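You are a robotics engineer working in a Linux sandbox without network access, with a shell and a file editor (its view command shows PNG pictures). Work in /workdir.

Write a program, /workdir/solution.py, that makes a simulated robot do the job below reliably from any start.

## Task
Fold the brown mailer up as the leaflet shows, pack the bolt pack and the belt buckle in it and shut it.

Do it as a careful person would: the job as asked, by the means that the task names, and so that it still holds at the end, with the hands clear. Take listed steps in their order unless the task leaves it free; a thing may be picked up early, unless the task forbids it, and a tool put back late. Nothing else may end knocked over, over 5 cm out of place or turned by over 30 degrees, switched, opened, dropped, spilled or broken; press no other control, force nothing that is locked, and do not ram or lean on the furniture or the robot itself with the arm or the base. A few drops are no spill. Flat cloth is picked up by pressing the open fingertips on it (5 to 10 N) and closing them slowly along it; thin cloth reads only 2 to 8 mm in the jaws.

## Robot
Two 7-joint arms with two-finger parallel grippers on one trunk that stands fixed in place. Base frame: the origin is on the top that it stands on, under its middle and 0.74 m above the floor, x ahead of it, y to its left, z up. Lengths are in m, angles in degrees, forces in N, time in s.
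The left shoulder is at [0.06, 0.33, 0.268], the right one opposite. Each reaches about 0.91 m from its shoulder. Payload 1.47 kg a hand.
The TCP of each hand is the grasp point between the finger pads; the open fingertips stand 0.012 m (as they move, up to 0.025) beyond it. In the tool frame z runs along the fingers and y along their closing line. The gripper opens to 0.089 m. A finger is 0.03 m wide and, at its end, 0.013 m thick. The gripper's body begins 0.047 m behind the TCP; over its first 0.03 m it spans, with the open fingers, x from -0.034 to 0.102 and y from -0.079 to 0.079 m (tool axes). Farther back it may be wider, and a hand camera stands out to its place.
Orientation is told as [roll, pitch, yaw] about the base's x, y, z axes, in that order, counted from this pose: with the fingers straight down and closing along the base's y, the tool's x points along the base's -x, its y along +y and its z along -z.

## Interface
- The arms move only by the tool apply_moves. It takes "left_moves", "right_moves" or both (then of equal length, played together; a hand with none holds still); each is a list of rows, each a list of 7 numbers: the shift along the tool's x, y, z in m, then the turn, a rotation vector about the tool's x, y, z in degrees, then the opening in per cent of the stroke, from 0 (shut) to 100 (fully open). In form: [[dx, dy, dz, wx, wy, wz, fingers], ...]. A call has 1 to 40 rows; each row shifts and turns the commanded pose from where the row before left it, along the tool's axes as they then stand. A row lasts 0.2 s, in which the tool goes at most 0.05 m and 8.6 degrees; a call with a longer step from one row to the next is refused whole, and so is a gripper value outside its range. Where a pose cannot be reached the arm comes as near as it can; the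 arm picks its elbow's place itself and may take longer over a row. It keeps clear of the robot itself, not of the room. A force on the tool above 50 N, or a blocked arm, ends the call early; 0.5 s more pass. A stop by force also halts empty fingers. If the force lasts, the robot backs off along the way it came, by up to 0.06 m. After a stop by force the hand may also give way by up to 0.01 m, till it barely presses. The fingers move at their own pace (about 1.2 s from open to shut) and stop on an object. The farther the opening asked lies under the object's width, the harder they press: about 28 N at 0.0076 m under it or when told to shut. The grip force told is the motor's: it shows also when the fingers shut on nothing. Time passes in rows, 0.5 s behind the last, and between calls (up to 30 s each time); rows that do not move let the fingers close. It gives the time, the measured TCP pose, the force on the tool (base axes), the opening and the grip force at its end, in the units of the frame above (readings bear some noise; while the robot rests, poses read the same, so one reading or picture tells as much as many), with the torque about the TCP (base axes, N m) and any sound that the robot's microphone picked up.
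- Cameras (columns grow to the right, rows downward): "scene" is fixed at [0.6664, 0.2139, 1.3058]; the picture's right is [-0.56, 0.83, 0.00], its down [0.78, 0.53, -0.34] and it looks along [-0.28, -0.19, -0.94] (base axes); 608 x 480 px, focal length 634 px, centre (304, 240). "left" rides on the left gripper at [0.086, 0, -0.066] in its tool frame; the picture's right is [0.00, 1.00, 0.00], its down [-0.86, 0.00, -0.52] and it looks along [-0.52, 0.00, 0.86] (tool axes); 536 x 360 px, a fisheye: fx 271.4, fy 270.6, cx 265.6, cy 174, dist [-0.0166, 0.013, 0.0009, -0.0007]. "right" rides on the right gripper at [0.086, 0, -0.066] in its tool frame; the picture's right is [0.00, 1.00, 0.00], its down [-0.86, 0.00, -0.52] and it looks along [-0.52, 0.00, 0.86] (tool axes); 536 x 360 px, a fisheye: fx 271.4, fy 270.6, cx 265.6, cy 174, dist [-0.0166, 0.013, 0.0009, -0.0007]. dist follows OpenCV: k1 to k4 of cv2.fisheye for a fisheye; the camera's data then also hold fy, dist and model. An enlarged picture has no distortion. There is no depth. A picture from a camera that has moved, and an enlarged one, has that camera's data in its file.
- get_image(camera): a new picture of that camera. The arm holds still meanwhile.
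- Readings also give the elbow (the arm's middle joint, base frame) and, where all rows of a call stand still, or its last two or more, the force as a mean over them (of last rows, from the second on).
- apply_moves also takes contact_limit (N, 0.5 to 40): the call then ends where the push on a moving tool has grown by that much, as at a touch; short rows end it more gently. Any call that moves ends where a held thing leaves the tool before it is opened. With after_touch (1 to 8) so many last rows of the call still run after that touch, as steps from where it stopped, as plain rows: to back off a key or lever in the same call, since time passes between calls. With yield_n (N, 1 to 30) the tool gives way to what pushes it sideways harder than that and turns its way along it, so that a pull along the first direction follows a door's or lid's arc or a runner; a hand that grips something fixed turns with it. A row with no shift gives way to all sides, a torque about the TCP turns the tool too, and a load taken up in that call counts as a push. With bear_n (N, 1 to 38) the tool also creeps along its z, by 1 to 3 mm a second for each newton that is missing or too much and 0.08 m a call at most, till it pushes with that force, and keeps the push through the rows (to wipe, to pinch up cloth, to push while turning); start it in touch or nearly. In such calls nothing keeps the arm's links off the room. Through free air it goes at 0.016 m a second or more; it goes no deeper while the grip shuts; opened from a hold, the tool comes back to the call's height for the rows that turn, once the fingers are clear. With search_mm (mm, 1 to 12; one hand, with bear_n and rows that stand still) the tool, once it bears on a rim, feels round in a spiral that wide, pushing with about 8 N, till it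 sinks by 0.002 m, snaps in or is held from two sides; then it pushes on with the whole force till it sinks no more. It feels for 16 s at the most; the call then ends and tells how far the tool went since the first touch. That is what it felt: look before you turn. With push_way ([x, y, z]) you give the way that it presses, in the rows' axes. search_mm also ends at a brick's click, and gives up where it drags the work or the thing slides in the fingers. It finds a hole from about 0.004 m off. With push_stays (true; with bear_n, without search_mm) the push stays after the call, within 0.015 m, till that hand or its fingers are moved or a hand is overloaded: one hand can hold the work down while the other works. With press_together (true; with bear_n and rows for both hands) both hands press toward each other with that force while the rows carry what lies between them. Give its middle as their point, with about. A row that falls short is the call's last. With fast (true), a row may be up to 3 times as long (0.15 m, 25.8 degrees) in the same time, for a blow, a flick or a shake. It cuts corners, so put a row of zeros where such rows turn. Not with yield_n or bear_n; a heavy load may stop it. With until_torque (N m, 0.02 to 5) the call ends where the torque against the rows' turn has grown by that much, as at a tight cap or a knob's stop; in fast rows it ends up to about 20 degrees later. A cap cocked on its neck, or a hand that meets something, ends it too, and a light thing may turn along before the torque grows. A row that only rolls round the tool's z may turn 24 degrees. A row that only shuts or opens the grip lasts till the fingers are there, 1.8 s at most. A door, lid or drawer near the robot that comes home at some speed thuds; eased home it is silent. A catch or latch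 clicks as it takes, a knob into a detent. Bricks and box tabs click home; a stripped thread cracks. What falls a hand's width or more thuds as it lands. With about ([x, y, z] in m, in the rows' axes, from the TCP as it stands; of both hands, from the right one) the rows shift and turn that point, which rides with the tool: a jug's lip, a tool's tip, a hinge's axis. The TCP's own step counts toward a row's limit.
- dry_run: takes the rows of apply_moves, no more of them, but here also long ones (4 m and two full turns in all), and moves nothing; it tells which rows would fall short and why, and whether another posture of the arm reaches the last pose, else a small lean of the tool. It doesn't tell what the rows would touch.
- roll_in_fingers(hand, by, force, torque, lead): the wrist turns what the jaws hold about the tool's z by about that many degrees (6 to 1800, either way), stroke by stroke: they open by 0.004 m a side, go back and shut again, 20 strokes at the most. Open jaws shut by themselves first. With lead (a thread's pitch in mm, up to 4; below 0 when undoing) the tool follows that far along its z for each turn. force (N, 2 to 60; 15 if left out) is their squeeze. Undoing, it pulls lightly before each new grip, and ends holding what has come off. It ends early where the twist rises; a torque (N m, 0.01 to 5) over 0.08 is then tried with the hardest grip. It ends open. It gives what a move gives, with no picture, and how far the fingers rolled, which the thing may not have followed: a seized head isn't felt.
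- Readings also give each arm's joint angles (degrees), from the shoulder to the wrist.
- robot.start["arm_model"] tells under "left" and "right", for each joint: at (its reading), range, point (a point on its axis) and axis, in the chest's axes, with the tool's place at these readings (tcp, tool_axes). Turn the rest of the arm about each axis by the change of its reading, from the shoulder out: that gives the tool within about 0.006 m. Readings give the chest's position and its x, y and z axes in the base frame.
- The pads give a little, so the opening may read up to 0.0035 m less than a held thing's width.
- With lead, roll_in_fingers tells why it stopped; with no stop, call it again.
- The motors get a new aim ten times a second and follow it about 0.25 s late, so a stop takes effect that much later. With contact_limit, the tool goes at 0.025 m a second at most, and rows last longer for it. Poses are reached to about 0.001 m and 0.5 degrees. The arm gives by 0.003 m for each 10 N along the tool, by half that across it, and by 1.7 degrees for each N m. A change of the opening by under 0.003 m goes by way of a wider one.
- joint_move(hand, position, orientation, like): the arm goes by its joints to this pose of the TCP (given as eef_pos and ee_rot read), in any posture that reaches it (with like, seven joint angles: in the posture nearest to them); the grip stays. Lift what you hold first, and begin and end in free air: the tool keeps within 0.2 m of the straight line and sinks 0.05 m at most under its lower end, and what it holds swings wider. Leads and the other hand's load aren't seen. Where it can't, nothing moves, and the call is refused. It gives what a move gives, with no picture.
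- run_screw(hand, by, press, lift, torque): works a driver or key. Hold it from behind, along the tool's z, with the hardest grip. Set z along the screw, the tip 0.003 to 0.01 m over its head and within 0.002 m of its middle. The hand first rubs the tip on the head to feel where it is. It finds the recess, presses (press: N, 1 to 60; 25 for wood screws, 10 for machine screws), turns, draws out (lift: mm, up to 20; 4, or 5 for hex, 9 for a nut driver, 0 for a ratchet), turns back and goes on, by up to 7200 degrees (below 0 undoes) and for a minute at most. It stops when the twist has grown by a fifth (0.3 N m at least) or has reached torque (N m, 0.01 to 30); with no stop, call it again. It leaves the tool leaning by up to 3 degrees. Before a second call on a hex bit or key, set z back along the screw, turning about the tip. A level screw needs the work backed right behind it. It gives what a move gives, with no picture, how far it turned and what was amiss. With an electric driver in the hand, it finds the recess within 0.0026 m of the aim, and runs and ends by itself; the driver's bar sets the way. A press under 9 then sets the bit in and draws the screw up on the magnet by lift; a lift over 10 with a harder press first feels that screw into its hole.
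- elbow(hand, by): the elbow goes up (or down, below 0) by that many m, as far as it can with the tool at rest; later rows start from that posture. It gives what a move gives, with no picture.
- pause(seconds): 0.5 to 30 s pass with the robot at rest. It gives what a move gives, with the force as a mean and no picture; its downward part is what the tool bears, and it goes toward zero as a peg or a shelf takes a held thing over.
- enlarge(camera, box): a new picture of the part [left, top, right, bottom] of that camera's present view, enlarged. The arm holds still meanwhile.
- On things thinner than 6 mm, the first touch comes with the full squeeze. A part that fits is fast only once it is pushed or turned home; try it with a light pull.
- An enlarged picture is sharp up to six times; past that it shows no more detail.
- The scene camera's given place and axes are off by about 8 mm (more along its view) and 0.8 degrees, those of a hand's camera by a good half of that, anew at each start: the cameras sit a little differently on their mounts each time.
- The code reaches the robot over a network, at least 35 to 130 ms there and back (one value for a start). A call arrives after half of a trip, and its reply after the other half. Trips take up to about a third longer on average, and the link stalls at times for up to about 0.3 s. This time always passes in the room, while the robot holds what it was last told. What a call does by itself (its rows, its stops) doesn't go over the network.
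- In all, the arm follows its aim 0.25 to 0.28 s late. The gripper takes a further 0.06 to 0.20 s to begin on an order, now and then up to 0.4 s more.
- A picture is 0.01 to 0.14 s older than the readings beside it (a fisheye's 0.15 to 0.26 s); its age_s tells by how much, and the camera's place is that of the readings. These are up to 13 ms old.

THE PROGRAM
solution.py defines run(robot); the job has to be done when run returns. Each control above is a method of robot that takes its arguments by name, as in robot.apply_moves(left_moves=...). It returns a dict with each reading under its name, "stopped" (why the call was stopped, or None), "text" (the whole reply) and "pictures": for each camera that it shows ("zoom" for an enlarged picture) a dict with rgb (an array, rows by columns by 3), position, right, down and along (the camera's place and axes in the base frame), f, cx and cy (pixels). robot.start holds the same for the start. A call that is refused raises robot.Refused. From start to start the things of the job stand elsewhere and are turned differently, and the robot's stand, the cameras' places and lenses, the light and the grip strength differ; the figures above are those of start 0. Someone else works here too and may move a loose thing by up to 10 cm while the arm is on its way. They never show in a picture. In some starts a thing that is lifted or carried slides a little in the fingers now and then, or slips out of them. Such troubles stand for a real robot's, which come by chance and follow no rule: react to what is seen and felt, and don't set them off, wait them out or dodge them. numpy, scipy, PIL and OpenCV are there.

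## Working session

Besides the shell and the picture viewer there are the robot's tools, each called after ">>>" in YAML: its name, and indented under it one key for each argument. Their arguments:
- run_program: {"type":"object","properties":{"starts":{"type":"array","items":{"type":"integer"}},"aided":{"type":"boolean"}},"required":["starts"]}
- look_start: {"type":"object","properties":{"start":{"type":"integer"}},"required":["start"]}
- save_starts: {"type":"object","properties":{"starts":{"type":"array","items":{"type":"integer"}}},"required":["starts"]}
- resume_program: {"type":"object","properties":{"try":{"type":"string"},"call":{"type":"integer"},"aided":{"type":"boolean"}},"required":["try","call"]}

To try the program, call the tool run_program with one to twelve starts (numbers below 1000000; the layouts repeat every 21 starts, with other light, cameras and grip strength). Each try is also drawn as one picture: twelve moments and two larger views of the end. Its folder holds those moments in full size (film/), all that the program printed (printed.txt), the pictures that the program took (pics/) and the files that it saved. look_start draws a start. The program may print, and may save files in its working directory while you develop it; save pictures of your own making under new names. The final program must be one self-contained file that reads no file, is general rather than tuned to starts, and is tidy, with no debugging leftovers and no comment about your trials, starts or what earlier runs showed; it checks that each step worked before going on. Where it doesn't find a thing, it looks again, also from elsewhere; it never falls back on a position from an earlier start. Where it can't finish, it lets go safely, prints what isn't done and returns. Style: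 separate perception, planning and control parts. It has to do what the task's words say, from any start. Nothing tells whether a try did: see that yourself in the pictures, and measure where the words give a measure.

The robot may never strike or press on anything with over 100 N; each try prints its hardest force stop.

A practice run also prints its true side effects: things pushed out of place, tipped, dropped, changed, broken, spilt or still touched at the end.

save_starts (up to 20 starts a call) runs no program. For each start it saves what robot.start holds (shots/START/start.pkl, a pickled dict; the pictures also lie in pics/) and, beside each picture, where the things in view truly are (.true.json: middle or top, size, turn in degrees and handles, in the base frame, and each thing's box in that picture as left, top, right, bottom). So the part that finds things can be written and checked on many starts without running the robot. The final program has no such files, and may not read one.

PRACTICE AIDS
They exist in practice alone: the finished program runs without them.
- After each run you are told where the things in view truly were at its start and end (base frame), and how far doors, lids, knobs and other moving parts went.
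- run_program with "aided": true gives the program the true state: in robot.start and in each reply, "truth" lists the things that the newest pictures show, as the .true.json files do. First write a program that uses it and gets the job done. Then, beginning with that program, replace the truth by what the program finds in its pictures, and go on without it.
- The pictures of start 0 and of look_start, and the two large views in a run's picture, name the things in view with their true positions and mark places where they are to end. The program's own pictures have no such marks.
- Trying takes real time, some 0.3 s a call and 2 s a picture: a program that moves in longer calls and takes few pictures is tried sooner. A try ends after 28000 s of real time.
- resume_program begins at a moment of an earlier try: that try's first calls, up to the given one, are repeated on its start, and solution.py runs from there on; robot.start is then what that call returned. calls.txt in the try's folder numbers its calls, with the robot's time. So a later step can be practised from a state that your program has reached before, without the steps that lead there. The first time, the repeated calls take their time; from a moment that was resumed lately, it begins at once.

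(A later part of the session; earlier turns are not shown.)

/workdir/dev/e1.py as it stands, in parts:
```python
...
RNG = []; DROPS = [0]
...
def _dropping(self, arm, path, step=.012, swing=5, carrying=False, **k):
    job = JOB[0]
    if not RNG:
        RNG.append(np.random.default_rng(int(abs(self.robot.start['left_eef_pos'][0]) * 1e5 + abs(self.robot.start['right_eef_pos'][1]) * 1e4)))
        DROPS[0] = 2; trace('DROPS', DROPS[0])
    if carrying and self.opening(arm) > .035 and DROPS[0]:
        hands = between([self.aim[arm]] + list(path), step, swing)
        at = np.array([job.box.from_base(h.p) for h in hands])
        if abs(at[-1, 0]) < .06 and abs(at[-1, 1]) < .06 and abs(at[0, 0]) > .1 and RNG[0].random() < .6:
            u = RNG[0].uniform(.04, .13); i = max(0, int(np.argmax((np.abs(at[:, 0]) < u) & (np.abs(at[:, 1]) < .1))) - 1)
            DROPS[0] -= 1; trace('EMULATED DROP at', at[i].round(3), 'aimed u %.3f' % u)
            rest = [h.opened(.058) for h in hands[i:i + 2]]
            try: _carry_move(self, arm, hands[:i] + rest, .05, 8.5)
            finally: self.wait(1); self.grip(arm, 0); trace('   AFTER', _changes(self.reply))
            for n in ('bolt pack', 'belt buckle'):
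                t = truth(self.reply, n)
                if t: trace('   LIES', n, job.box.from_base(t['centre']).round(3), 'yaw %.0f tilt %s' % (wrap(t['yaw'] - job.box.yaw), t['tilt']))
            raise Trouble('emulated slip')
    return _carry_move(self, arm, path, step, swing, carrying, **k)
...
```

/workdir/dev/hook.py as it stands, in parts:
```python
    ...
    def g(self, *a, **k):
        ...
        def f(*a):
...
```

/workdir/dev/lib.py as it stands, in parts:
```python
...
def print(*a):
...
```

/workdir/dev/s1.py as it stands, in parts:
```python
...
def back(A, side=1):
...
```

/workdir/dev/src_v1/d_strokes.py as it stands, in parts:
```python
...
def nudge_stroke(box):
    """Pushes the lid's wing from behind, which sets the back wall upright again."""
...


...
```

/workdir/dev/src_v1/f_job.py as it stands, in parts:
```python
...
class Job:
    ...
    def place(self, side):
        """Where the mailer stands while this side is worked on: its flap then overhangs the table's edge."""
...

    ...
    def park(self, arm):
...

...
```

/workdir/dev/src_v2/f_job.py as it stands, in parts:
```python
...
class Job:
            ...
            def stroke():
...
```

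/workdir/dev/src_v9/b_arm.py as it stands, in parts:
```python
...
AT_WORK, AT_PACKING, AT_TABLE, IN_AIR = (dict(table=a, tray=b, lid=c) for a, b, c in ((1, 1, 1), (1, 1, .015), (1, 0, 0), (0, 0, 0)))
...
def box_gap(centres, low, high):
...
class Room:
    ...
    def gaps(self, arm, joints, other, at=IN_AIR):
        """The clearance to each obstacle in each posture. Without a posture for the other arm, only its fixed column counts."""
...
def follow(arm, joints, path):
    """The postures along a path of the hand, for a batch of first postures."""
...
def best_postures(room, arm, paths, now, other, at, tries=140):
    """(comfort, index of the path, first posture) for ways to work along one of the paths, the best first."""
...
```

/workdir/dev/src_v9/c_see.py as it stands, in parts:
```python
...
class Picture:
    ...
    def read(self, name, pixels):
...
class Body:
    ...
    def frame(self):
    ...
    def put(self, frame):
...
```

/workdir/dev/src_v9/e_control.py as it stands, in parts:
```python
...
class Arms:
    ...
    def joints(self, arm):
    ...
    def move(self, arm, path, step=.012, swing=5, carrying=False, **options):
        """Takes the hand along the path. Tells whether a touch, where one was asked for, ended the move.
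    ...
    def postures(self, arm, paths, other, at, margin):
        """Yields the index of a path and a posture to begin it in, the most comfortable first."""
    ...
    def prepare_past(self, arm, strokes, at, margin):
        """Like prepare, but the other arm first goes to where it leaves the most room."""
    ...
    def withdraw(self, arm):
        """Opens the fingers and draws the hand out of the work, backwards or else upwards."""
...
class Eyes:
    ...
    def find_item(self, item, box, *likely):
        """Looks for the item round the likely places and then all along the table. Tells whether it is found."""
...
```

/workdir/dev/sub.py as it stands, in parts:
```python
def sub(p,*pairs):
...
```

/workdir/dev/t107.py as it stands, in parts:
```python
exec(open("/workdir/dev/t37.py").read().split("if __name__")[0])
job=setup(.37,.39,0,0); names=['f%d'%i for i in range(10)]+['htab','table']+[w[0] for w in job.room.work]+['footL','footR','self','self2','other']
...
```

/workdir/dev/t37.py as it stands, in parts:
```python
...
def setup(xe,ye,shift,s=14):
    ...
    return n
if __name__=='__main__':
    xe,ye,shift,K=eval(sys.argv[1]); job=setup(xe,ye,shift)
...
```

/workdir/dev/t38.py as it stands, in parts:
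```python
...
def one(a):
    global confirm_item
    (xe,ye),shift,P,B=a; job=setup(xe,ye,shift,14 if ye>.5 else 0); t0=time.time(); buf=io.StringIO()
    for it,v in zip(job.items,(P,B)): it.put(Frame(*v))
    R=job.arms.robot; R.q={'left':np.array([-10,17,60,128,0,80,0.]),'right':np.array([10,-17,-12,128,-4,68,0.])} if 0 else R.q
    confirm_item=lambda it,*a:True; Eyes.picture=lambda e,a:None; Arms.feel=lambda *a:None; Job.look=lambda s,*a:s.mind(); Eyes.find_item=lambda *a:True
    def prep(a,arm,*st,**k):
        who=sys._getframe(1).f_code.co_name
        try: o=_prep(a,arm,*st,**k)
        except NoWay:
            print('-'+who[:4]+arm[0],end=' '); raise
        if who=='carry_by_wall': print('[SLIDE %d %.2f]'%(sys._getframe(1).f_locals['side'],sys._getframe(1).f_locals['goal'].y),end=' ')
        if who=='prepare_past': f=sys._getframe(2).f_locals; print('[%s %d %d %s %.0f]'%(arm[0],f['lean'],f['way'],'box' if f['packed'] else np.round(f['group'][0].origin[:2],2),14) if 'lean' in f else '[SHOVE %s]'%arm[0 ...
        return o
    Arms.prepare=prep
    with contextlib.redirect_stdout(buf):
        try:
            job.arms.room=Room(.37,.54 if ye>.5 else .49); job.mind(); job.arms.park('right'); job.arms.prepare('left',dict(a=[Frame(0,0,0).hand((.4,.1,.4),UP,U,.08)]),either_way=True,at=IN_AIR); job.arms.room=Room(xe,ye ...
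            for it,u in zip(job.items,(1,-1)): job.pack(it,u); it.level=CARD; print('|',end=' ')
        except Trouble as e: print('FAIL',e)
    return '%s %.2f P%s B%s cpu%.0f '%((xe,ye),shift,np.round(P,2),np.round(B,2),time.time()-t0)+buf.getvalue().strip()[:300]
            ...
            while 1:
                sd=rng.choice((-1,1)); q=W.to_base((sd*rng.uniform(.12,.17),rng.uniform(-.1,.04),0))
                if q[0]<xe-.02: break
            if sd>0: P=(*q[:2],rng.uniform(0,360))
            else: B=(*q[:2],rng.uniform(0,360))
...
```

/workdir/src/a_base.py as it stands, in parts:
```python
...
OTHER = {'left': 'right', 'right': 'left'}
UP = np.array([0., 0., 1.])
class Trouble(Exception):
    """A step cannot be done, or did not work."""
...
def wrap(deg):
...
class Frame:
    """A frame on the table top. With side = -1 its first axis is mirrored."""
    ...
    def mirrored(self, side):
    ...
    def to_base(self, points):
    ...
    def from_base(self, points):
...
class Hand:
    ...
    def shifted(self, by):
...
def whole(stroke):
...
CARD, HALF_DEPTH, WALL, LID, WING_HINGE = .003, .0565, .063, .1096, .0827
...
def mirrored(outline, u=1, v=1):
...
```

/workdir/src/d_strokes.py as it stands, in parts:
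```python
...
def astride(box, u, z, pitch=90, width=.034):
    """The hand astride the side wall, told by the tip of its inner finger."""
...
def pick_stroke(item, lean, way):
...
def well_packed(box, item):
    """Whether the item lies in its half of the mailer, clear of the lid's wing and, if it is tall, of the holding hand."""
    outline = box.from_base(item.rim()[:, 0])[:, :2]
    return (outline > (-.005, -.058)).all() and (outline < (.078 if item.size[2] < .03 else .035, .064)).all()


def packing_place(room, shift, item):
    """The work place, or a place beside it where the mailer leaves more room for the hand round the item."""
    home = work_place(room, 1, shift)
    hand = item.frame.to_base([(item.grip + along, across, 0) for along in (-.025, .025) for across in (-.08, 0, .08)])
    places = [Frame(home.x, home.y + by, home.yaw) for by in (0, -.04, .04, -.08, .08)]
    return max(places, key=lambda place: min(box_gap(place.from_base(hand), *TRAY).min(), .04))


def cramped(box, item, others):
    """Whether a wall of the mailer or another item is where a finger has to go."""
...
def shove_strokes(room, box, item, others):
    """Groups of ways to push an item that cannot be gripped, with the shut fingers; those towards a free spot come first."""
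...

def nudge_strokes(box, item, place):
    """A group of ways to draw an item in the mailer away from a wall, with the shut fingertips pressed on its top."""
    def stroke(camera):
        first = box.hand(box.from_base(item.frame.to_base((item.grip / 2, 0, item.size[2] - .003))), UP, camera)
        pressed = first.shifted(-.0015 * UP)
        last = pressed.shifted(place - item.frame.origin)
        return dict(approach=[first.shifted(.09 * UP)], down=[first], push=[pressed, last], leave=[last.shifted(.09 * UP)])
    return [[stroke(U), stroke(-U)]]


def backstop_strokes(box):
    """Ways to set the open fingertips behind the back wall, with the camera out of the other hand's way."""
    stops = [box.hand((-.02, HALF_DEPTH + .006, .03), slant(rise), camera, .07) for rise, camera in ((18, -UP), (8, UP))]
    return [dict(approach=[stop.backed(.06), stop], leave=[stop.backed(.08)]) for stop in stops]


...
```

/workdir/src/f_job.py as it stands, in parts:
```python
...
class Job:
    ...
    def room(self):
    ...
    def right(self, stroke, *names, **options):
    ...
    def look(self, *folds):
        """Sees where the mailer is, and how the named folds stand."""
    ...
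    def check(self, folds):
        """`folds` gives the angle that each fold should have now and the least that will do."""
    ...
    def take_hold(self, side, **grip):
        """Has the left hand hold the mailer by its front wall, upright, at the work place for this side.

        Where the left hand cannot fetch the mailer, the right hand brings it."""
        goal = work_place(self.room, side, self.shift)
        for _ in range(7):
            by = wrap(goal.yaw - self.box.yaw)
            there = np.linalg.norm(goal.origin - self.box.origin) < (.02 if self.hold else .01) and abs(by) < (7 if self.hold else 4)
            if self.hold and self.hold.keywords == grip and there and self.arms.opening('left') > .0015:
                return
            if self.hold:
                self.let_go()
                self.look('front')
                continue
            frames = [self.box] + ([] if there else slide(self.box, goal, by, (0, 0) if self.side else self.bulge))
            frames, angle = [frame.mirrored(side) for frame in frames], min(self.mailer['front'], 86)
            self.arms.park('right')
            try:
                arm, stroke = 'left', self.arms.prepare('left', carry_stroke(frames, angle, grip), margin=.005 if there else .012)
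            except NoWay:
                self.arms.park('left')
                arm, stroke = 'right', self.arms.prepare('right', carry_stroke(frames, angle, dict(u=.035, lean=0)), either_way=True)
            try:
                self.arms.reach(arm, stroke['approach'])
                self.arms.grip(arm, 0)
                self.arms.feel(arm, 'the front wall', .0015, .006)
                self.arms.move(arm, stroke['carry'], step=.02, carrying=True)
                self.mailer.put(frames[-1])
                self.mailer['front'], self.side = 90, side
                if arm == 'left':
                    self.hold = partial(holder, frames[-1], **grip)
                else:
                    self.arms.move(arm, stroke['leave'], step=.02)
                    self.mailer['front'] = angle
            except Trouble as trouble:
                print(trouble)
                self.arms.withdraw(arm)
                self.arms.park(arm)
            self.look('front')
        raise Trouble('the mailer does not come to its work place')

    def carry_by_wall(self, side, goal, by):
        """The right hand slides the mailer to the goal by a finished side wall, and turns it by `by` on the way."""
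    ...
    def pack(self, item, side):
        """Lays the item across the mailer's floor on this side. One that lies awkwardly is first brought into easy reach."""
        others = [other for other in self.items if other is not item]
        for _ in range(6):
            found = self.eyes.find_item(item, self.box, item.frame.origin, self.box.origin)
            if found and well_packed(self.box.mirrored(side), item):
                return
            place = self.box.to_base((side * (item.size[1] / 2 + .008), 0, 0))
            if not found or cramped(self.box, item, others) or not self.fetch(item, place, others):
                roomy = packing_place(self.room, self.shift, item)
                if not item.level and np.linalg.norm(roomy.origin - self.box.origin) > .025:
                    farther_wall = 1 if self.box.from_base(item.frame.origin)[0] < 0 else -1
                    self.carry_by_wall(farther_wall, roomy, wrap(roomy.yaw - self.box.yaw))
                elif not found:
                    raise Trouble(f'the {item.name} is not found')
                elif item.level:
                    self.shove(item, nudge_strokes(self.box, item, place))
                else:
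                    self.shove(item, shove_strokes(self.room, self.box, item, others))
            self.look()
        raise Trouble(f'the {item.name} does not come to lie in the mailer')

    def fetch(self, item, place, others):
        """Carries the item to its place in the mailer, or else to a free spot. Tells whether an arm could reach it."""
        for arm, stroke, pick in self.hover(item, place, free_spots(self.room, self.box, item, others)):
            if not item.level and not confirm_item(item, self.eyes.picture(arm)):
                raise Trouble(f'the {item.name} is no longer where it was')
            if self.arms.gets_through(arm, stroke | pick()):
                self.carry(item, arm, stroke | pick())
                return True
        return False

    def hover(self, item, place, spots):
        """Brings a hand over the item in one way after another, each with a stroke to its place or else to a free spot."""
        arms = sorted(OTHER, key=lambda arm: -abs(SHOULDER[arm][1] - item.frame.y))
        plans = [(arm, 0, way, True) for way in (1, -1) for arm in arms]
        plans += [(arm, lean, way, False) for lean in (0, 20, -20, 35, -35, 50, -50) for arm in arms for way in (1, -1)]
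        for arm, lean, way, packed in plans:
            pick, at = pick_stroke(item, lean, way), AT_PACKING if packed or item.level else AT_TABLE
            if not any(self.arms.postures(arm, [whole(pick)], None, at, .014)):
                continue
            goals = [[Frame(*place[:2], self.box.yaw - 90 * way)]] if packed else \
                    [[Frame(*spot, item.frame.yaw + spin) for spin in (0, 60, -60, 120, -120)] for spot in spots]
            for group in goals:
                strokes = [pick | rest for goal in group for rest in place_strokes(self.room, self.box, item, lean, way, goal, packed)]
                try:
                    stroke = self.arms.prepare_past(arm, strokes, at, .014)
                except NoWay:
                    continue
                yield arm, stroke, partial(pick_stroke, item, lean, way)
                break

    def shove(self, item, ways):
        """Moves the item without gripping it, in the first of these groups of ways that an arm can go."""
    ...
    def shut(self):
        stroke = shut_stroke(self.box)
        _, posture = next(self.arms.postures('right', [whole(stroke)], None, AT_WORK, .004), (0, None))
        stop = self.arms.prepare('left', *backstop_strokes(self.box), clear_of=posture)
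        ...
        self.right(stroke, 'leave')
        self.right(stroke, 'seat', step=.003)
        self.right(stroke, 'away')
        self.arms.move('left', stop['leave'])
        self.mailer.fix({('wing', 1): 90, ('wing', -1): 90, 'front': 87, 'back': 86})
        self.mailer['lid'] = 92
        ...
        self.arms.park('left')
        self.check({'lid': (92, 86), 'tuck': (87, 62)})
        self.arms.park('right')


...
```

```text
truly, at the start (base frame, m): brown mailer middle [0.225, 0.038, 0.002], turned 70.0 degrees; bolt pack middle [0.26, -0.265, 0.009], turned -48.0 degrees; brown mailer inside top [0.222, 0.04, 0.003], turned 70.0 degrees; belt buckle middle [0.306, 0.333, 0.011], turned 110.0 degrees; brown mailer right inner wall middle [0.293, 0.221, 0.002], turned to 0.0 degrees (shut 90.0, open 0.0); brown mailer right front ear middle [0.346, 0.116, 0.002], turned to -0.0 degrees (shut 90.0, open 0.0); brown mailer right wall top middle [0.281, 0.188, 0.002], turned to 0.0 degrees (shut 90.0, open 0.0); brown mailer right outer wall middle [0.269, 0.156, 0.002], turned to -0.0 degrees (shut 90.0, open 0.0); brown mailer right back ear middle [0.184, 0.176, 0.002], turned to 0.0 degrees (shut 90.0, open 0.0); brown mailer front wall middle [0.308, 0.008, 0.002], turned to 0.0 degrees (shut 90.0, open 0.0); brown mailer left front ear middle [0.267, -0.099, 0.002], turned to -0.0 degrees (shut 90.0, open 0.0); brown mailer left outer wall middle [0.182, -0.079, 0.002], turned to -0.0 degrees (shut 90.0, open 0.0); brown mailer left wall top middle [0.17, -0.112, 0.002], turned to 0.0 degrees (shut 90.0, open 0.0); brown mailer back wall middle [0.143, 0.069, 0.002], turned to -0.0 degrees (shut 90.0, open 0.0); brown mailer right lid wing middle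 [0.098, 0.198, 0.002], turned to 0.0 degrees (shut 90.0, open 0.0); brown mailer left inner wall middle [0.158, -0.144, 0.002], turned to 0.0 degrees (shut 90.0, open 0.0)
truly, at the end (base frame, m): brown mailer middle [0.292, -0.032, 0.002], turned -59.0 degrees; bolt pack middle [0.312, -0.05, 0.012], turned -151.0 degrees; brown mailer inside top [0.295, -0.03, 0.003], turned -59.0 degrees; belt buckle middle [0.262, 0.034, 0.026], turned -149.0 degrees; brown mailer tuck flap middle [0.395, 0.03, 0.176], turned to 60.9 degrees (shut 90.0, open 0.0); brown mailer left lid wing middle [0.319, 0.076, 0.122], turned to 98.7 degrees (shut 90.0, open 0.0); brown mailer lid middle [0.375, 0.018, 0.107], turned to -33.9 degrees (shut 90.0, open 0.0); brown mailer right lid wing middle [0.429, -0.073, 0.107], turned to -0.1 degrees (shut 90.0, open 0.0); brown mailer left wall top middle [0.246, 0.046, 0.064], turned to 91.5 degrees (shut 90.0, open 0.0); brown mailer right wall top middle [0.338, -0.109, 0.065], turned to 88.0 degrees (shut 90.0, open 0.0); brown mailer back wall middle [0.343, -0.001, 0.033], turned to 85.0 degrees (shut 90.0, open 0.0); brown mailer front wall middle [0.243, -0.061, 0.033], turned to 90.0 degrees (shut 90.0, open 0.0); brown mailer left inner wall middle [0.247, 0.042, 0.033], turned to 87.8 degrees (shut 90.0, open 0.0); brown mailer left back ear middle [0.275, 0.063, 0.034], turned to 89.5 degrees (shut 90.0, open 0.0); brown mailer right inner wall middle [0.336, -0.106, 0.034], turned to 91.3 degrees (shut 90.0, open 0.0); brown mailer left outer wall middle [0.244, 0.049, 0.033], turned to 89.5 degrees (shut 90.0, open 0.0)
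truly, parts that move: brown mailer right inner wall turns from 90 (shut) to 0 (open) degrees: 0 at the start, 0 to 109.9 on the way, 91.3 at the end; brown mailer right front ear turns from 90 (shut) to 0 (open) degrees: -0 at the start, -0 to 152.3 on the way, 89.5 at the end; brown mailer right wall top turns from 90 (shut) to 0 (open) degrees: 0 at the start, 0 to 98.3 on the way, 88 at the end; brown mailer right outer wall turns from 90 (shut) to 0 (open) degrees: -0 at the start, -0 to 90.5 on the way, 89.5 at the end; brown mailer right back ear turns from 90 (shut) to 0 (open) degrees: 0 at the start, -18.7 to 148.7 on the way, 89.5 at the end; brown mailer front wall turns from 90 (shut) to 0 (open) degrees: 0 at the start, 0 to 129.7 on the way, 90 at the end; brown mailer left front ear turns from 90 (shut) to 0 (open) degrees: -0 at the start, -0 to 152.2 on the way, 89.5 at the end; brown mailer left outer wall turns from 90 (shut) to 0 (open) degrees: -0 at the start, -0.9 to 90.4 on the way, 89.5 at the end
Trouble in packing the belt buckle: emulated slip
Trouble in packing the belt buckle: the belt buckle is out of reach
Trouble in packing the belt buckle: the belt buckle is out of reach
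Trouble in packing the belt buckle: the belt buckle is out of reach
Trouble in packing the belt buckle: the belt buckle is out of reach
Not done: packing the belt buckle, folding the second wing, shutting the lid.
```

```bash
cd /workdir; for s in 107 109; do echo == $s; grep -A400 "EMULATED" runs/071_start$s/log.txt | grep -v "fit p\|prepare pictures\|prepare park\|go_to" | sed 's/ fw=.*//' | cut -c1-210 | head -32; done
```

```text
== 107
EMULATED DROP at [ 0.126 -0.054  0.111] aimed u 0.121
  t737 l carry<fetch  F[1 0 0] w0.0582 pack[0.305, -0.212, 0.009]y-151t0 M0.290,-0.069,-60  
  t741 l carry<fetch  F[0 0 0] w0.0000 M0.290,-0.069,-60  
   AFTER M0.290,-0.069,-60 
   LIES bolt pack [ 0.132 -0.058  0.009] yaw -90 tilt 0
   LIES belt buckle [-0.35   0.091  0.011] yaw 141 tilt 0
TROUBLE Trouble('emulated slip')
 SEEN p37 [  0.2913  -0.0684 -60.5394] err [ 1.3  0.6 -0.5]
STEP 14 packing the bolt pack t746 
 SEEN p38 bolt pack [  0.3036  -0.2108 210.3644] 0.0 [0] err [-1.4  1.2  1.4] True
  t771 l prepare prepare_past<hover [ 32  37  43  93 -28  61 -67]
  t774 l carry<fetch  F[1 0 3] w0.0764 M0.293,-0.075,-60 tilt20 rwt=90 
   STOP stopped in row 4 (left hand): the force on the tool changed by as much as was asked; the commanded pose now lies on the row's line, as far along as the tool got
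  t775 l reach<carry  F[ 0 -1  3] w0.0764 M0.294,-0.075,-61 tilt20  True
TROUBLE Trouble('the left hand has met something in its way')
  t777 l withdraw<recover  F[ 0 -1 11] w0.0867 M0.292,-0.071,-61 tilt10  
  t779 l withdraw<recover  F[-1  0  0] w0.0887 M0.291,-0.069,-61  
 SEEN p40 [  0.2917  -0.0677 -61.0161] err [ 0.7  1.3 -0. ]
STEP 14 packing the bolt pack t786 
 SEEN p41 bolt pack [  0.3037  -0.2108 210.0689] 0.0 [0] err [-1.3  1.2  1.1] True
  t810 l prepare prepare_past<hover [ 31  37  44  93 -28  62 -67]
  t813 l carry<fetch  F[ 1 -1  3] w0.0767 M0.294,-0.075,-61 tilt21 rwt=91 
   STOP stopped in row 4 (left hand): the force on the tool changed by as much as was asked; the commanded pose now lies on the row's line, as far along as the tool got
  t814 l reach<carry  F[-1 -1  3] w0.0757 M0.295,-0.076,-61 tilt23  True
TROUBLE Trouble('the left hand has met something in its way')
  t815 l withdraw<recover  F[ 1 -1 10] w0.0855 M0.292,-0.072,-61 tilt14  
  t818 l withdraw<recover  F[0 0 0] w0.0871 M0.292,-0.070,-61  
 SEEN p43 [  0.2925  -0.0687 -60.908 ] err [0.5 1.3 0.1]
STEP 14 packing the bolt pack t824 
 SEEN p44 bolt pack [  0.3036  -0.2109 209.883 ] 0.0 [0] err [-1.4  1.1  0.9] True
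  t846 l prepare prepare_past<hover [ 32  36  43  93 -27  61 -67]
  t849 l carry<fetch  F[1 1 4] w0.0764 M0.294,-0.075,-60 tilt19  
== 109
EMULATED DROP at [ 0.094 -0.036  0.112] aimed u 0.089
  t736 l carry<fetch  F[0 0 1] w0.0580 pack[0.322, -0.215, 0.009]y-164t180 M0.290,-0.068,-61  
  t739 l carry<fetch  F[-1  0  0] w0.0000 M0.290,-0.068,-61  
   AFTER M0.290,-0.068,-61 
   LIES bolt pack [ 0.141 -0.045  0.009] yaw -103 tilt 180
   LIES belt buckle [-0.356  0.194  0.011] yaw 16 tilt 0
TROUBLE Trouble('emulated slip')
   SWING Refused('it found no way there; nothing moved')
   OFF t739 r goal [ 25. -19. -26. 126.  -9.  71.   3.] [  46.  -42.  -52.  150.   15.   65. -102.] [ 25. -19. -26. 126.  -9.  71.   3.] moved 0.235 gap 0.125 #6 odd 0
   SWING Refused('it found no way there; nothing moved')
   OFF t739 r goal [ 25. -19. -26. 126.  -9.  71.   3.] [  45.  -41.  -50.  150.   16.   65. -103.] [ 25. -19. -26. 126.  -9.  71.   3.] moved 0.235 gap 0.125 #6 odd 0
   SWING Refused('it found no way there; nothing moved')
   OFF t739 r goal [ 25. -19. -26. 126.  -9.  71.   3.] [  42.  -39.  -48.  150.   18.   66. -105.] [ 25. -19. -26. 126.  -9.  71.   3.] moved 0.235 gap 0.125 #6 odd 0
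   SWING Refused('it found no way there; nothing moved')
   OFF t739 r goal [ 25. -19. -26. 126.  -9.  71.   3.] [  42.  -39.  -48.  150.   18.   66. -106.] [ 25. -19. -26. 126.  -9.  71.   3.] moved 0.235 gap 0.125 #6 odd 0
   SWING Refused('it found no way there; nothing moved')
   OFF t739 r goal [ 25. -19. -26. 126.  -9.  71.   3.] [  42.  -39.  -48.  150.   18.   66. -106.] [ 25. -19. -26. 126.  -9.  71.   3.] moved 0.235 gap 0.125 #6 odd 0
 SEEN p39 [  0.291   -0.0687 -60.8718] err [ 1.  -0.7  0.1]
STEP 14 packing the bolt pack t744 
 SEEN p40 bolt pack [ 0.322  -0.2165 16.4291] 0.0 [1] err [  -0.    -1.5 -179.6] True
  t767 l prepare prepare_past<hover [ 48  33  21  90 -13  59  89]
  t771 l carry<fetch  F[ 1 -1  1] w0.0737 M0.291,-0.066,-63  
  t773 l reach<carry  F[ 1 -2  7] w0.0739 M0.291,-0.064,-63  
  t775 l carry<fetch  F[ 1 -2 17] w0.0001 pack[0.317, -0.206, 0.008]y-163t180 M0.300,-0.085,-64 tilt39 rwt=95 
TROUBLE Trouble('the left hand has not got the bolt pack')
  t777 l withdraw<recover  F[-1  0  3] w0.0351 pack[0.315, -0.199, 0.008]y-162t180 M0.292,-0.074,-62 tilt18  
  t780 l withdraw<recover  F[0 0 1] w0.0348 pack[0.317, -0.202, 0.009]y-157t180 M0.294,-0.078,-62  
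 SEEN p42 [  0.2947  -0.0781 -61.9516] err [ 0.7 -0.1  0. ]
STEP 14 packing the bolt pack t787 
 SEEN p43 bolt pack [ 0.3178 -0.2042 23.1343] 0.0 [1] err [   0.8   -2.2 -179.9] True
  t811 l prepare prepare_past<hover [ 47  31  21  94 -12  58  95]
  t814 l carry<fetch  F[0 0 1] w0.0740 pack[0.318, -0.203, 0.009]y-156t180 M0.299,-0.081,-65  
```

```bash
cd /workdir; for s in 110 111 117 118; do echo == $s; grep -A400 "EMULATED" runs/071_start$s/log.txt | grep "EMUL\|LIES\|TROUBLE\|shove\|SEEN p.. b\|by_wall\|STEP\|STOP" | sed 's/ fw=.*//' | cut -c1-190 | head -34; done
```

```text
== 110
EMULATED DROP at [ 0.12  -0.05   0.114] aimed u 0.109
   LIES bolt pack [ 0.124 -0.055  0.009] yaw -92 tilt 0
   LIES belt buckle [-0.297  0.111  0.011] yaw -82 tilt 0
TROUBLE Trouble('emulated slip')
STEP 14 packing the bolt pack t694 
 SEEN p35 bolt pack [  0.2999  -0.2013 210.6977] 0.0 [0] err [-3.1  2.7  3.7] True
   STOP stopped in row 7 (left hand): the force on the tool changed by as much as was asked; the commanded pose now lies on the row's line, as far along as the tool got
TROUBLE Trouble('the left hand has met something in its way')
STEP 14 packing the bolt pack t731 
 SEEN p38 bolt pack [  0.3027  -0.2061 207.4368] 0.0 [0] err [-2.3  0.9  0.4] True
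TROUBLE Trouble('the left hand has not got the bolt pack')
STEP 14 packing the bolt pack t778 
 SEEN p41 bolt pack [  0.2937  -0.1824 207.9889] 0.0 [0] err [-0.3  2.6  1. ] True
EMULATED DROP at [ 0.045 -0.008  0.114] aimed u 0.044
   LIES bolt pack [ 0.043 -0.008  0.012] yaw -92 tilt 0
   LIES belt buckle [-0.273 -0.072  0.011] yaw -56 tilt 0
TROUBLE Trouble('emulated slip')
STEP 14 packing the bolt pack t830 
 SEEN p44 bolt pack [  0.3242  -0.0695 180.7553] 0.003 [0] err [ 0.2 -0.5 -0.2] True
STEP 15 packing the belt buckle t844 
 SEEN p45 belt buckle [  0.2437   0.243  216.3112] 0.0 [0] err [-0.3 -1.  -0.7] True
   STOP stopped in row 20 (right hand): the force on the tool changed by as much as was asked; the commanded pose now lies on the row's line, as far along as the tool g
 SEEN p48 belt buckle [  0.3349   0.0048 182.8146] 0.003 [0] err [-0.1 -0.2  1.8] True
STEP 16 folding the second wing t897 
   STOP stopped in row 16 (right hand): the held thing left the tool; the commanded pose is now the measured one
STEP 17 shutting the lid t999 
== 111
EMULATED DROP at [ 0.046 -0.009  0.114] aimed u 0.045
   LIES bolt pack [ 0.048 -0.009  0.012] yaw -94 tilt 0
   LIES belt buckle [-0.318  0.023  0.011] yaw -105 tilt 0
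TROUBLE Trouble('emulated slip')
STEP 14 packing the bolt pack t802 
 SEEN p41 bolt pack [  0.2729  -0.1182 203.7448] 0.003 [0] err [-1.1 -1.2 -2.3] True
STEP 15 packing the belt buckle t813 
 SEEN p42 belt buckle [  0.1194   0.2183 194.524 ] 0.0 [0] err [-1.6  1.3 -0.5] True
  t845 r prepare prepare_past<shove [ 17  43  73 128 -95  28 -93]
   STOP stopped in row 23 (right hand): the force on the tool changed by as much as was asked; the commanded pose now lies on the row's line, as far along as the tool g
  t851 r shove<pack  F[-1  0  0] w0.0002 M0.259,-0.070,-60  True
  t856 r shove<pack  F[0 0 0] w0.0002 buckle[0.202, 0.196, 0.011]y-166t0 M0.259,-0.070,-60  
  t858 r shove<pack  F[ 0 -1  1] w0.0002 M0.259,-0.070,-60  
  t864 r prepare park<shove [ -92   45  120  124  -39   84 -139]
 SEEN p44 belt buckle [  0.2004   0.1973 194.6418] 0.0 [0] err [-1.6  1.3  0.6] True
EMULATED DROP at [-0.051 -0.026  0.116] aimed u 0.046
   LIES bolt pack [ 0.049 -0.01   0.012] yaw -94 tilt 0
   LIES belt buckle [-0.046  0.001  0.014] yaw -90 tilt 0
TROUBLE Trouble('emulated slip')
STEP 15 packing the belt buckle t916 
 SEEN p47 belt buckle [  0.2365  -0.0282 211.1276] 0.003 [0] err [0.5 0.8 1.1] True
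STEP 16 folding the second wing t921 
   STOP stopped in row 15 (right hand): the held thing left the tool; the commanded pose is now the measured one
STEP 17 shutting the lid t1020 
== 117
EMULATED DROP at [ 0.062 -0.018  0.113] aimed u 0.054
   LIES bolt pack [ 0.06  -0.01   0.012] yaw -90 tilt 0
   LIES belt buckle [-0.44   0.17   0.011] yaw -158 tilt 0
TROUBLE Trouble('emulated slip')
STEP 14 packing the bolt pack t819 
 SEEN p42 bolt pack [  0.3116  -0.1278 204.675 ] 0.003 [0] err [ 0.6 -0.8 -5.3] True
  t839 l prepare prepare_past<shove [ 22  22  42 113 -18  52  13]
   STOP stopped in row 23 (left hand): the force on the tool changed by as much as was asked; the commanded pose now lies on the row's line, as far along as the tool go
  t844 l shove<pack  F[ 0 -1  2] w0.0000 pack[0.311, -0.127, 0.011]y-151t0 M0.296,-0.070,-60  True
  t847 l shove<pack  F[ 1 -1  3] w0.0000 pack[0.312, -0.115, 0.011]y-151t0 M0.297,-0.058,-60  
  t849 l shove<pack  F[1 0 1] w0.0000 pack[0.312, -0.115, 0.012]y-151t0 M0.297,-0.058,-60  
  t855 l prepare park<shove [ -5 -17  11 126   4  70   4]
 SEEN p44 bolt pack [  0.3117  -0.1137 208.9691] 0.003 [0] err [-0.3  1.3 -0. ] True
  t871 l prepare prepare_past<shove [ 29  17  33 116 -12  50   9]
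   STOP stopped in row 23 (left hand): the force on the tool changed by as much as was asked; the commanded pose now lies on the row's line, as far along as the tool go
  t877 l shove<pack  F[-1  0  1] w0.0000 pack[0.312, -0.116, 0.011]y-151t0 M0.297,-0.058,-60  True
  t879 l shove<pack  F[-1  0  2] w0.0000 pack[0.313, -0.11, 0.011]y-151t0 M0.299,-0.053,-61  
  t881 l shove<pack  F[0 0 0] w0.0000 pack[0.314, -0.109, 0.012]y-151t0 M0.299,-0.053,-61  
  t889 l prepare park<shove [  2 -16   5 126   2  70   6]
 SEEN p46 bolt pack [  0.3134  -0.108  208.983 ] 0.003 [0] err [-0.6  1.  -0. ] True
  t907 l prepare prepare_past<shove [ 36  15  26 117  -8  49   5]
   STOP stopped in row 23 (left hand): the force on the tool changed by as much as was asked; the commanded pose now lies on the row's line, as far along as the tool go
  t912 l shove<pack  F[-1  0  1] w0.0000 pack[0.314, -0.11, 0.011]y-151t0 M0.299,-0.054,-61  True
  t914 l shove<pack  F[-1 -2  5] w0.0000 pack[0.316, -0.099, 0.011]y-151t0 M0.301,-0.044,-61  
  t916 l shove<pack  F[1 1 0] w0.0000 pack[0.316, -0.099, 0.012]y-151t0 M0.301,-0.044,-61  
  t922 l prepare park<shove [  7 -16   0 126   0  70   7]
 SEEN p48 bolt pack [  0.3153  -0.0974 209.0096] 0.003 [0] err [-0.7  1.6  0. ] True
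STEP 15 packing the belt buckle t932 
 SEEN p49 belt buckle [  0.2212   0.3966 142.2589] 0.0 [0] err [-0.8 -0.4  0.3] True
 SEEN p52 belt buckle [  0.2881   0.2258 142.2562] 0.0 [0] err [-1.9 -0.2  0.3] True
   STOP stopped in row 20 (right hand): the force on the tool changed by as much as was asked; the commanded pose now lies on the row's line, as far along as the tool g
 SEEN p55 belt buckle [  0.2948  -0.0131 208.1351] 0.003 [0] err [-0.2 -2.1 -0.9] True
STEP 16 folding the second wing t1035 
   STOP stopped in row 13 (right hand): the held thing left the tool; the commanded pose is now the measured one
== 118
EMULATED DROP at [-0.071 -0.026  0.116] aimed u 0.066
   LIES bolt pack [0.026 0.008 0.012] yaw -92 tilt 0
   LIES belt buckle [-0.071  0.008  0.026] yaw -90 tilt 90
TROUBLE Trouble('emulated slip')
STEP 15 packing the belt buckle t758 
 SEEN p41 belt buckle [  0.2639   0.0342 211.5114] 0.003 [2] err [1.9 0.2 0.5] True
TROUBLE NoWay('the belt buckle is out of reach')
STEP 15 packing the belt buckle t774 
 SEEN p44 belt buckle [  0.2641   0.0369 212.374 ] 0.003 [2] err [2.1 2.9 1.4] True
TROUBLE NoWay('the belt buckle is out of reach')
STEP 15 packing the belt buckle t790 
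 SEEN p46 belt buckle [  0.2606   0.0354 213.3356] 0.003 [2] err [-1.4  1.4  2.3] True
TROUBLE NoWay('the belt buckle is out of reach')
STEP 15 packing the belt buckle t801 
 SEEN p50 belt buckle [  0.263    0.0357 212.1316] 0.003 [2] err [1.  1.7 1.1] True
TROUBLE NoWay('the belt buckle is out of reach')
```

```bash
cd /workdir; for d in runs/07[01]_start* runs/064_start* runs/062_start*; do tail -4 $d/log.txt | grep -A0 "SEEN" | grep " l=[89]" | sed 's/.*\( l=[^ ]*\) \(tf=[^ ]*\).*/\1 \2/' | tr '\n' ';'; done; echo; python3 - <<'EOF'
exec(open('/workdir/dev/sub.py').read())
s=open('/workdir/src/d_strokes.py').read()
a=s.index('def nudge_strokes'); b=s.index('def backstop_strokes')
s=s[:a]+'''def nudge_stroke(box, item):
    """Draws an item away from a side wall with one fingertip on its top, while the other finger holds that wall back."""
    box, top = box.mirrored(1 if box.from_base(item.frame.origin)[0] > 0 else -1), item.level + item.size[2]
    first = astride(box, .068, top - .006, 104, 0)
    push = [astride(box, .05 - width, top - .0075, 104, width) for width in np.linspace(0, .035, 8)]
    return dict(approach=[first.shifted(.09 * UP)], down=[first], push=[first.shifted(-.0015 * UP)] + push,
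                leave=[push[-1].shifted(.09 * UP)])


'''+s[b:]
open('/workdir/src/d_strokes.py','w').write(s)
sub('src/d_strokes.py',("(.078 if item.size[2]","(.073 if item.size[2]"))
sub('src/f_job.py',("nudge_strokes(self.box, item, place))","[[nudge_stroke(self.box, item)]])"),
("""            pick, at = pick_stroke(item, lean, way), AT_PACKING if packed or item.level else AT_TABLE
            if not any(self.arms.postures(arm, [whole(pick)], None, at, .014)):
""","""            pick, at = pick_stroke(item, lean, way), AT_PACKING if item.level else AT_TABLE
            if not any(self.arms.postures(arm, [whole(pick)], None, at, .014)):
"""),
("self.arms.prepare_past(arm, strokes, at, .014)","self.arms.prepare_past(arm, strokes, AT_PACKING if packed else at, .014)"),
("""                self.arms.withdraw(arm)

    def let_go""","""                self.arms.withdraw(arm)
        if self.side and not self.hold:
            with suppress(NoWay):
                self.arms.park('left')

    def let_go"""),
("'lid': (92, 86)","'lid': (92, 89)"))
EOF
cat > dev/t108.py <<'EOF'
exec(open("/workdir/dev/t37.py").read().split("if __name__")[0])
for corner in ((.37,.44),(.32,.39)):
  job=setup(*corner,0,0); names=['f%d'%i for i in range(10)]+['htab','table']+[w[0] for w in job.room.work]+['footL','footR','self','self2','other']
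  for k,u,shape in ((0,.06,0),(1,-.06,0),(1,-.072,2),(0,.075,2)):
    it=job.items[k]; it.size,it.slabs,it.marks=it.shapes[shape]; it.level=CARD; it.put(Frame(*job.box.to_base((u,0,0))[:2],job.box.yaw-90)); p=whole(nudge_stroke(job.box,it)); out=[]
    for arm in OTHER:
        b=best_postures(job.room,arm,[p],job.arms.joints(arm),None,AT_PACKING)
        if not b: out.append('--'); continue
        sc,_,q=max(b,key=lambda w:w[0]); g=job.room.gaps(arm,follow(arm,q,p)[0][:,0],None,AT_PACKING).min(1); out.append('%s %.3f(%s %.3f)'%(arm,sc,names[g.argmin()],g.min()))
    print(corner,k,u,shape,*out)
EOF
export OMP_NUM_THREADS=1 OPENBLAS_NUM_THREADS=1; python3 dev/t108.py
```

```text
 l=92/93 tf=87/86; l=92/93 tf=87/86; l=92/94 tf=87/85; l=92/93 tf=87/86; l=92/93 tf=87/86; l=92/94 tf=87/85; l=92/93 tf=87/86; l=92/94 tf=87/85; l=92/93 tf=87/86; l=92/93 tf=87/86; l=92/85 tf=87/91; l=92/92 tf=87/86; l=92/92 tf=87/87; l=89/90 tf=92/88; l=88/94 tf=74/85; l=89/92 tf=92/86; l=89/92 tf=92/87; l=89/93 tf=74/86; l=89/92 tf=92/87; l=89/91 tf=92/88; l=89/93 tf=92/86; l=89/93 tf=74/86; l=89/92 tf=92/87; l=89/91 tf=92/87; l=89/89 tf=92/89;
(0.37, 0.44) 0 0.06 0 left 0.040(lid 0.049) right 0.040(lid 0.049)
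(0.37, 0.44) 1 -0.06 0 left 0.024(lid 0.024) right 0.024(lid 0.024)
(0.37, 0.44) 1 -0.072 2 left 0.025(lid 0.025) right 0.025(lid 0.025)
(0.37, 0.44) 0 0.075 2 left 0.040(lid 0.049) right 0.040(lid 0.049)
(0.32, 0.39) 0 0.06 0 left 0.040(f0 0.041) right 0.037(lid 0.049)
(0.32, 0.39) 1 -0.06 0 left 0.024(lid 0.024) right 0.024(lid 0.024)
(0.32, 0.39) 1 -0.072 2 left 0.025(lid 0.025) right 0.025(lid 0.025)
(0.32, 0.39) 0 0.075 2 left 0.040(f0 0.040) right 0.037(self 0.048)
```

```bash
cd /workdir; for s in 110 111 112 115 116 117; do echo -n "$s: "; grep -A30 "STEP 17" runs/071_start$s/log.txt | grep " r shut" | sed 's/.*shut<f *//; s/pack\[.*M0/M0/; s/M0[^ ]* //; s/w0[^ ]* //' | tr '\n' '|'; echo; done; for s in 107 112 115 116 118; do echo -n "$s: "; grep -A100 "STEP 17" runs/070_start$s/log.txt | grep " r shut" | tail -6| sed 's/.*shut<f *//; s/pack\[.*M0/M0/; s/M0[^ ]* //; s/w0[^ ]* //' | tr '\n' '|'; echo; done; ls runs/071_start117/ runs/071_start117/pics | tail -8
```

```text
110: F[0 0 0]  |F[0 2 3] buckle[0.274, -0.05, 0.014]y-155t0 l=69 tf=105 |F[0 1 4] l=89 tf=88 |F[ 0 -1  0]  |F[0 1 2] l=94 tf=85 |F[0 0 0]  |
111: F[0 0 0]  |F[0 2 3] l=69 tf=105 |F[ 0 -1  2] l=90 tf=88 |F[1 0 0]  |F[1 0 1] l=93 tf=86 |F[0 0 1]  |
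112: F[0 0 0]  |F[-2  1  2] buckle[0.258, -0.041, 0.014]y-154t180 l=70 tf=107 |F[ 0 -1  3] l=89 tf=89 |F[0 1 0]  |F[0 1 1] l=94 tf=85 |F[-1  0  0]  |
115: F[0 0 0]  |F[2 0 2] l=69 tf=105 |F[ 0 -2  3] buckle[0.269, -0.044, 0.014]y-157t180 l=88 tf=90 |F[0 1 0]  |F[1 0 1] l=93 tf=86 |F[0 1 0]  |
116: F[0 0 1]  |F[-1 -1  2] l=69 tf=106 |F[0 1 2] l=89 tf=89 |F[-1  0  0]  |F[1 0 1] l=93 tf=85 |F[0 0 0]  |
117: F[-1  0  0]  |F[0 0 2] l=70 tf=105 |F[2 0 7] l=85 tf=92 |F[0 0 0]  |F[-6 -9 34] l=86 |F[0 0 1]  |
107: F[0 0 0]  |F[-1 -1  3] buckle[0.266, -0.042, 0.014]y-150t0 l=69 tf=105 |F[-1  0  3] l=88 tf=90 |F[1 0 0]  |F[0 0 2] buckle[0.266, -0.043, 0.014]y-150t0 l=93 tf=86 |F[0 0 0]  |
112: F[ 0  0 -1]  |F[ 0 -2  3] l=68 tf=108 |F[1 0 4] buckle[0.261, -0.056, 0.026]y-152t90 l=87 tf=91 |F[0 0 0]  |F[0 0 2] buckle[0.262, -0.055, 0.025]y-152t90 l=93 tf=86 |F[0 0 0]  |
115: F[0 0 0]  |F[0 2 2] l=70 tf=105 |F[0 0 3] l=89 tf=89 |F[0 1 0]  |F[0 0 1] l=94 tf=85 |F[ 0 -1  0]  |
116: F[-1  0  0]  |F[1 1 2] l=70 tf=106 |F[0 0 3] l=89 tf=89 |F[ 1 -1  1]  |F[0 0 1] l=93 tf=86 |F[0 0 1]  |
118: F[0 0 0]  |F[-1  0  2] l=69 tf=105 |F[ 1 -2  3] l=88 tf=90 |F[0 0 0]  |F[1 0 1] buckle[0.258, 0.004, 0.014]y-154t180 l=93 tf=86 |F[ 0 -1  0]  |
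539_right.json
539_right.png
554_right.json
554_right.png
585_right.json
585_right.png
605_right.json
605_right.png
```

```bash
cd /workdir; python3 - <<'EOF'
exec(open('/workdir/dev/sub.py').read())
sub('src/f_job.py',("'lid': (92, 89)","'lid': (92, 86)"),
("""        self.right(stroke, 'seat', step=.003)
        self.right(stroke, 'away')
        self.arms.move('left', stop['leave'])
""","""        propped = self.arms.move('right', stroke['seat'], step=.003, contact_limit=12.)
        self.right(stroke, 'away')
        self.arms.move('left', stop['leave'])
"""),
("""        self.arms.park('left')
        self.check({'lid': (92, 86), 'tuck': (87, 62)})
""","""        self.arms.park('left')
        if propped:
            raise Trouble('something keeps the lid from going right down')
        self.check({'lid': (92, 86), 'tuck': (87, 62)})
"""))
sub('dev/e1.py',("u = RNG[0].uniform(.04, .13)","u = RNG[0].choice((.054, .057, .06, .063, .1, .11, .125))"),("RNG[0].random() < .6","RNG[0].random() < .75"))
EOF
export OMP_NUM_THREADS=1 OPENBLAS_NUM_THREADS=1; sed -i 's/^            if sd>0: P=(\*q\[:2\],rng.uniform(0,360))/            if sd>0: P=(*q[:2],rng.uniform(0,360)) if s<2000 else (*W.to_base((rng.uniform(.124,.145),rng.uniform(-.06,-.03),0))[:2],-150+rng.uniform(-15,15))/; s/sd=rng.choice((-1,1)); q/sd=rng.choice((-1,1)) if s<2000 else 1; q/' dev/t38.py; time python3 dev/t38.py "[0,7,11,12,13,14,17,19,20]+list(range(2000,2008))" 2>&1 | cut -c1-220
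```

```text
0 (0.37, 0.49) 0.00 P[   0.28   -0.28 -139.  ] B[ 0.25  0.32 23.  ] cpu10 [l 0 1 box 14] | [r 0 1 box 14] |
7 (0.37, 0.44) 0.00 P[ 0.26 -0.31 -1.  ] B[  0.18   0.32 -91.  ] cpu20 [l 0 1 box 14] | [SHOVE l] [r 0 1 box 14] |
11 (0.37, 0.54) 0.00 P[  0.14  -0.24 129.  ] B[  0.18   0.38 -35.  ] cpu29 [SHOVE l] [r -20 1 [ 0.29 -0.3 ] 14] [l 0 1 box 14] | [r 0 1 [0.29 0.2 ] 14] [r 0 1 box 14] |
12 (0.37, 0.54) 0.00 P[ 0.12 -0.2  47.  ] B[  0.22   0.4  142.  ] cpu23 [l 20 1 [ 0.29 -0.3 ] 14] [l 0 1 box 14] | [l 0 -1 [0.29 0.2 ] 14] [r 0 1 box 14] |
13 (0.37, 0.49) 0.00 P[  0.26  -0.26 -48.  ] B[  0.31   0.33 110.  ] cpu10 [l 0 1 box 14] | [l 0 1 box 14] |
14 (0.37, 0.54) 0.00 P[  0.13  -0.21 -74.  ] B[ 0.26  0.38 87.  ] cpu16 [l 0 1 box 14] | [l 0 -1 [0.29 0.2 ] 14] [r 0 1 box 14] |
17 (0.37, 0.54) 0.00 P[ 0.29 -0.26 -9.  ] B[  0.19   0.37 -44.  ] cpu51 [r 20 1 [ 0.29 -0.3 ] 14] [l 0 1 box 14] | [r 0 1 [0.29 0.2 ] 14] [r 0 1 box 14] |
19 (0.37, 0.54) 0.00 P[  0.2   -0.29 152.  ] B[0.26 0.36 9.  ] cpu19 [l 0 1 box 14] | [l 0 1 [0.29 0.2 ] 14] [r 0 1 box 14] |
20 (0.37, 0.54) 0.00 P[  0.12  -0.17 -70.  ] B[ 0.2   0.38 30.  ] cpu15 [l 0 1 box 14] | [l 0 1 [0.29 0.2 ] 14] [r 0 1 box 14] |
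2000 (0.37, 0.44) 0.00 P[   0.32   -0.21 -156.93] B[ 0.22  0.25 40.  ] cpu33 [SLIDE -1 0.01] [l 0 1 box 14] | [r 0 1 [0.29 0.28] 14] [r 0 1 box 14] |
2001 (0.37, 0.49) 0.00 P[   0.32   -0.22 -154.88] B[ 0.22  0.25 40.  ] cpu28 [SLIDE -1 0.01] [l 0 1 box 14] | [r 0 1 [0.29 0.28] 14] [r 0 1 box 14] |
2002 (0.37, 0.54) 0.00 P[   0.33   -0.2  -154.35] B[ 0.22  0.25 40.  ] cpu25 [SLIDE -1 0.01] [l 0 1 box 14] | [r 0 1 [0.29 0.28] 14] [r 0 1 box 14] |
2003 (0.37, 0.49) 0.00 P[   0.31   -0.21 -143.68] B[ 0.22  0.25 40.  ] cpu27 [SLIDE -1 0.01] [l 0 1 box 14] | [r 0 1 [0.29 0.28] 14] [r 0 1 box 14] |
2004 (0.37, 0.54) 0.00 P[   0.32   -0.2  -148.57] B[ 0.22  0.25 40.  ] cpu22 [SLIDE -1 0.01] [l 0 1 box 14] | [r 0 1 [0.29 0.28] 14] [r 0 1 box 14] |
2005 (0.32, 0.39) 0.00 P[   0.29   -0.21 -144.51] B[ 0.22  0.25 40.  ] cpu205 [SLIDE -1 0.01] [l 0 1 box 14] | [l 0 -1 [0.26 0.28] 14] [l 0 -1 [0.26 0.34] 14] [l -20 1 [0.26 0.28] 14] [r -20 1 [0.26 0.34] 14] [l -20 -1 [
2006 (0.32, 0.39) 0.00 P[   0.28   -0.21 -136.21] B[ 0.22  0.25 40.  ] cpu208 [SLIDE -1 0.01] [l 0 1 box 14] | [l 0 -1 [0.26 0.28] 14] [l 0 -1 [0.26 0.34] 14] [l -20 1 [0.26 0.28] 14] [r -20 1 [0.26 0.34] 14] [l -20 -1 [
2007 (0.37, 0.44) 0.00 P[   0.31   -0.22 -146.75] B[ 0.22  0.25 40.  ] cpu26 [SLIDE -1 0.01] [l 0 1 box 14] | [r 0 1 [0.29 0.28] 14] [r 0 1 box 14] |
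real	6m26.811s
user	12m20.550s
sys	0m11.955s
```

```bash
cd /workdir; python3 - <<'EOF'
exec(open('/workdir/dev/sub.py').read())
s=open('/workdir/src/f_job.py').read()
a=s.index('        for _ in range(6):\n            found = self.eyes.find_item'); b=s.index('    def fetch(')
s=s[:a]+'''        for _ in range(7):
            found = self.eyes.find_item(item, self.box, item.frame.origin, self.box.origin)
            if found and well_packed(self.box.mirrored(side), item):
                self.make_room(item)
                return
            if found and not cramped(self.box, item, others) and self.fetch(item, side, others):
                self.look()
            elif not self.make_room(item):
                if not found:
                    raise Trouble(f'the {item.name} is not found')
                self.shove(item, [[nudge_stroke(self.box, item)]] if item.level else shove_strokes(self.room, self.box, item, others))
                self.look()
        raise Trouble(f'the {item.name} does not come to lie in the mailer')

    def make_room(self, item):
        """Slides the mailer away from an item that lies beside it, or else back to its work place. Tells whether it had to."""
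        goal = packing_place(self.room, self.shift, item)
        if np.linalg.norm(goal.origin - self.box.origin) < .025:
            return False
        farther_wall = 1 if self.box.from_base(item.frame.origin)[0] < 0 else -1
        self.carry_by_wall(farther_wall, goal, wrap(goal.yaw - self.box.yaw))
        self.look()
        return True

'''+s[b:]
open('/workdir/src/f_job.py','w').write(s)
sub('src/f_job.py',("def fetch(self, item, place, others):","def fetch(self, item, side, others):"),
("        for arm, stroke, pick in self.hover(item, place,","        place = self.box.to_base((side * (item.size[1] / 2 + .008), 0, 0))\n        for arm, stroke, pick in self.hover(item, place,"),
("[whole(pick)], None, at, .014)","[whole(pick)], None, at, .006 if packed else .014)"))
sub('src/d_strokes.py',("""or a place beside it where the mailer leaves more room for the hand round the item.""","""or a place beside it where the mailer leaves more room for the hand round an item on the table."""),
("    return max(places, key=lambda place: min(box_gap(place.from_base(hand)","    return home if item.level else max(places, key=lambda place: min(box_gap(place.from_base(hand)"))
sub('dev/t38.py',("Eyes.find_item=lambda *a:True","Eyes.find_item=lambda e,it,box,*a:(setattr(it,'level',CARD*bool((np.abs(box.from_base(it.frame.origin)[:2])<(.09,.056)).all())),True)[1]"),
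("if who=='carry_by_wall'","if who=='carry_by_wall'"))
EOF
export OMP_NUM_THREADS=1 OPENBLAS_NUM_THREADS=1; time python3 dev/t38.py "[17,20,2000,2005,2006,1003]" 2>&1 | cut -c1-220
```

```text
17 (0.37, 0.54) 0.00 P[ 0.29 -0.26 -9.  ] B[  0.19   0.37 -44.  ] cpu49 [r 20 1 [ 0.29 -0.3 ] 14] [l 0 1 box 14] | [r 0 1 [0.29 0.2 ] 14] [r 0 1 box 14] |
20 (0.37, 0.54) 0.00 P[  0.12  -0.17 -70.  ] B[ 0.2   0.38 30.  ] cpu16 [l 0 1 box 14] | [l 0 1 [0.29 0.2 ] 14] [r 0 1 box 14] |
2000 (0.37, 0.44) 0.00 P[   0.32   -0.21 -156.93] B[ 0.22  0.25 40.  ] cpu14 [SLIDE -1 0.01] [l 0 1 box 14] [SLIDE -1 -0.07] | [r 0 1 box 14] |
2005 (0.32, 0.39) 0.00 P[   0.29   -0.21 -144.51] B[ 0.22  0.25 40.  ] cpu43 [SLIDE -1 0.01] [l 0 1 box 14] [SLIDE -1 -0.07] | [l 0 -1 [0.26 0.2 ] 14] [r 0 1 box 14] |
2006 (0.32, 0.39) 0.00 P[   0.28   -0.21 -136.21] B[ 0.22  0.25 40.  ] cpu48 [SLIDE -1 0.01] [l 0 1 box 14] [SLIDE -1 -0.07] | [l 0 -1 [0.26 0.2 ] 14] [r 0 1 box 14] |
1003 (0.32, 0.39) 0.00 P[ 0.22 -0.33 20.  ] B[1.7000e-01 3.0000e-02 2.3788e+02] cpu58 [l 0 1 box 14] | [SLIDE 1 -0.15] [r -20 1 [0.26 0.12] 14] [r 0 1 box 14] [SLIDE 1 -0.07] |
real	2m10.802s
user	3m39.048s
sys	0m4.025s
```

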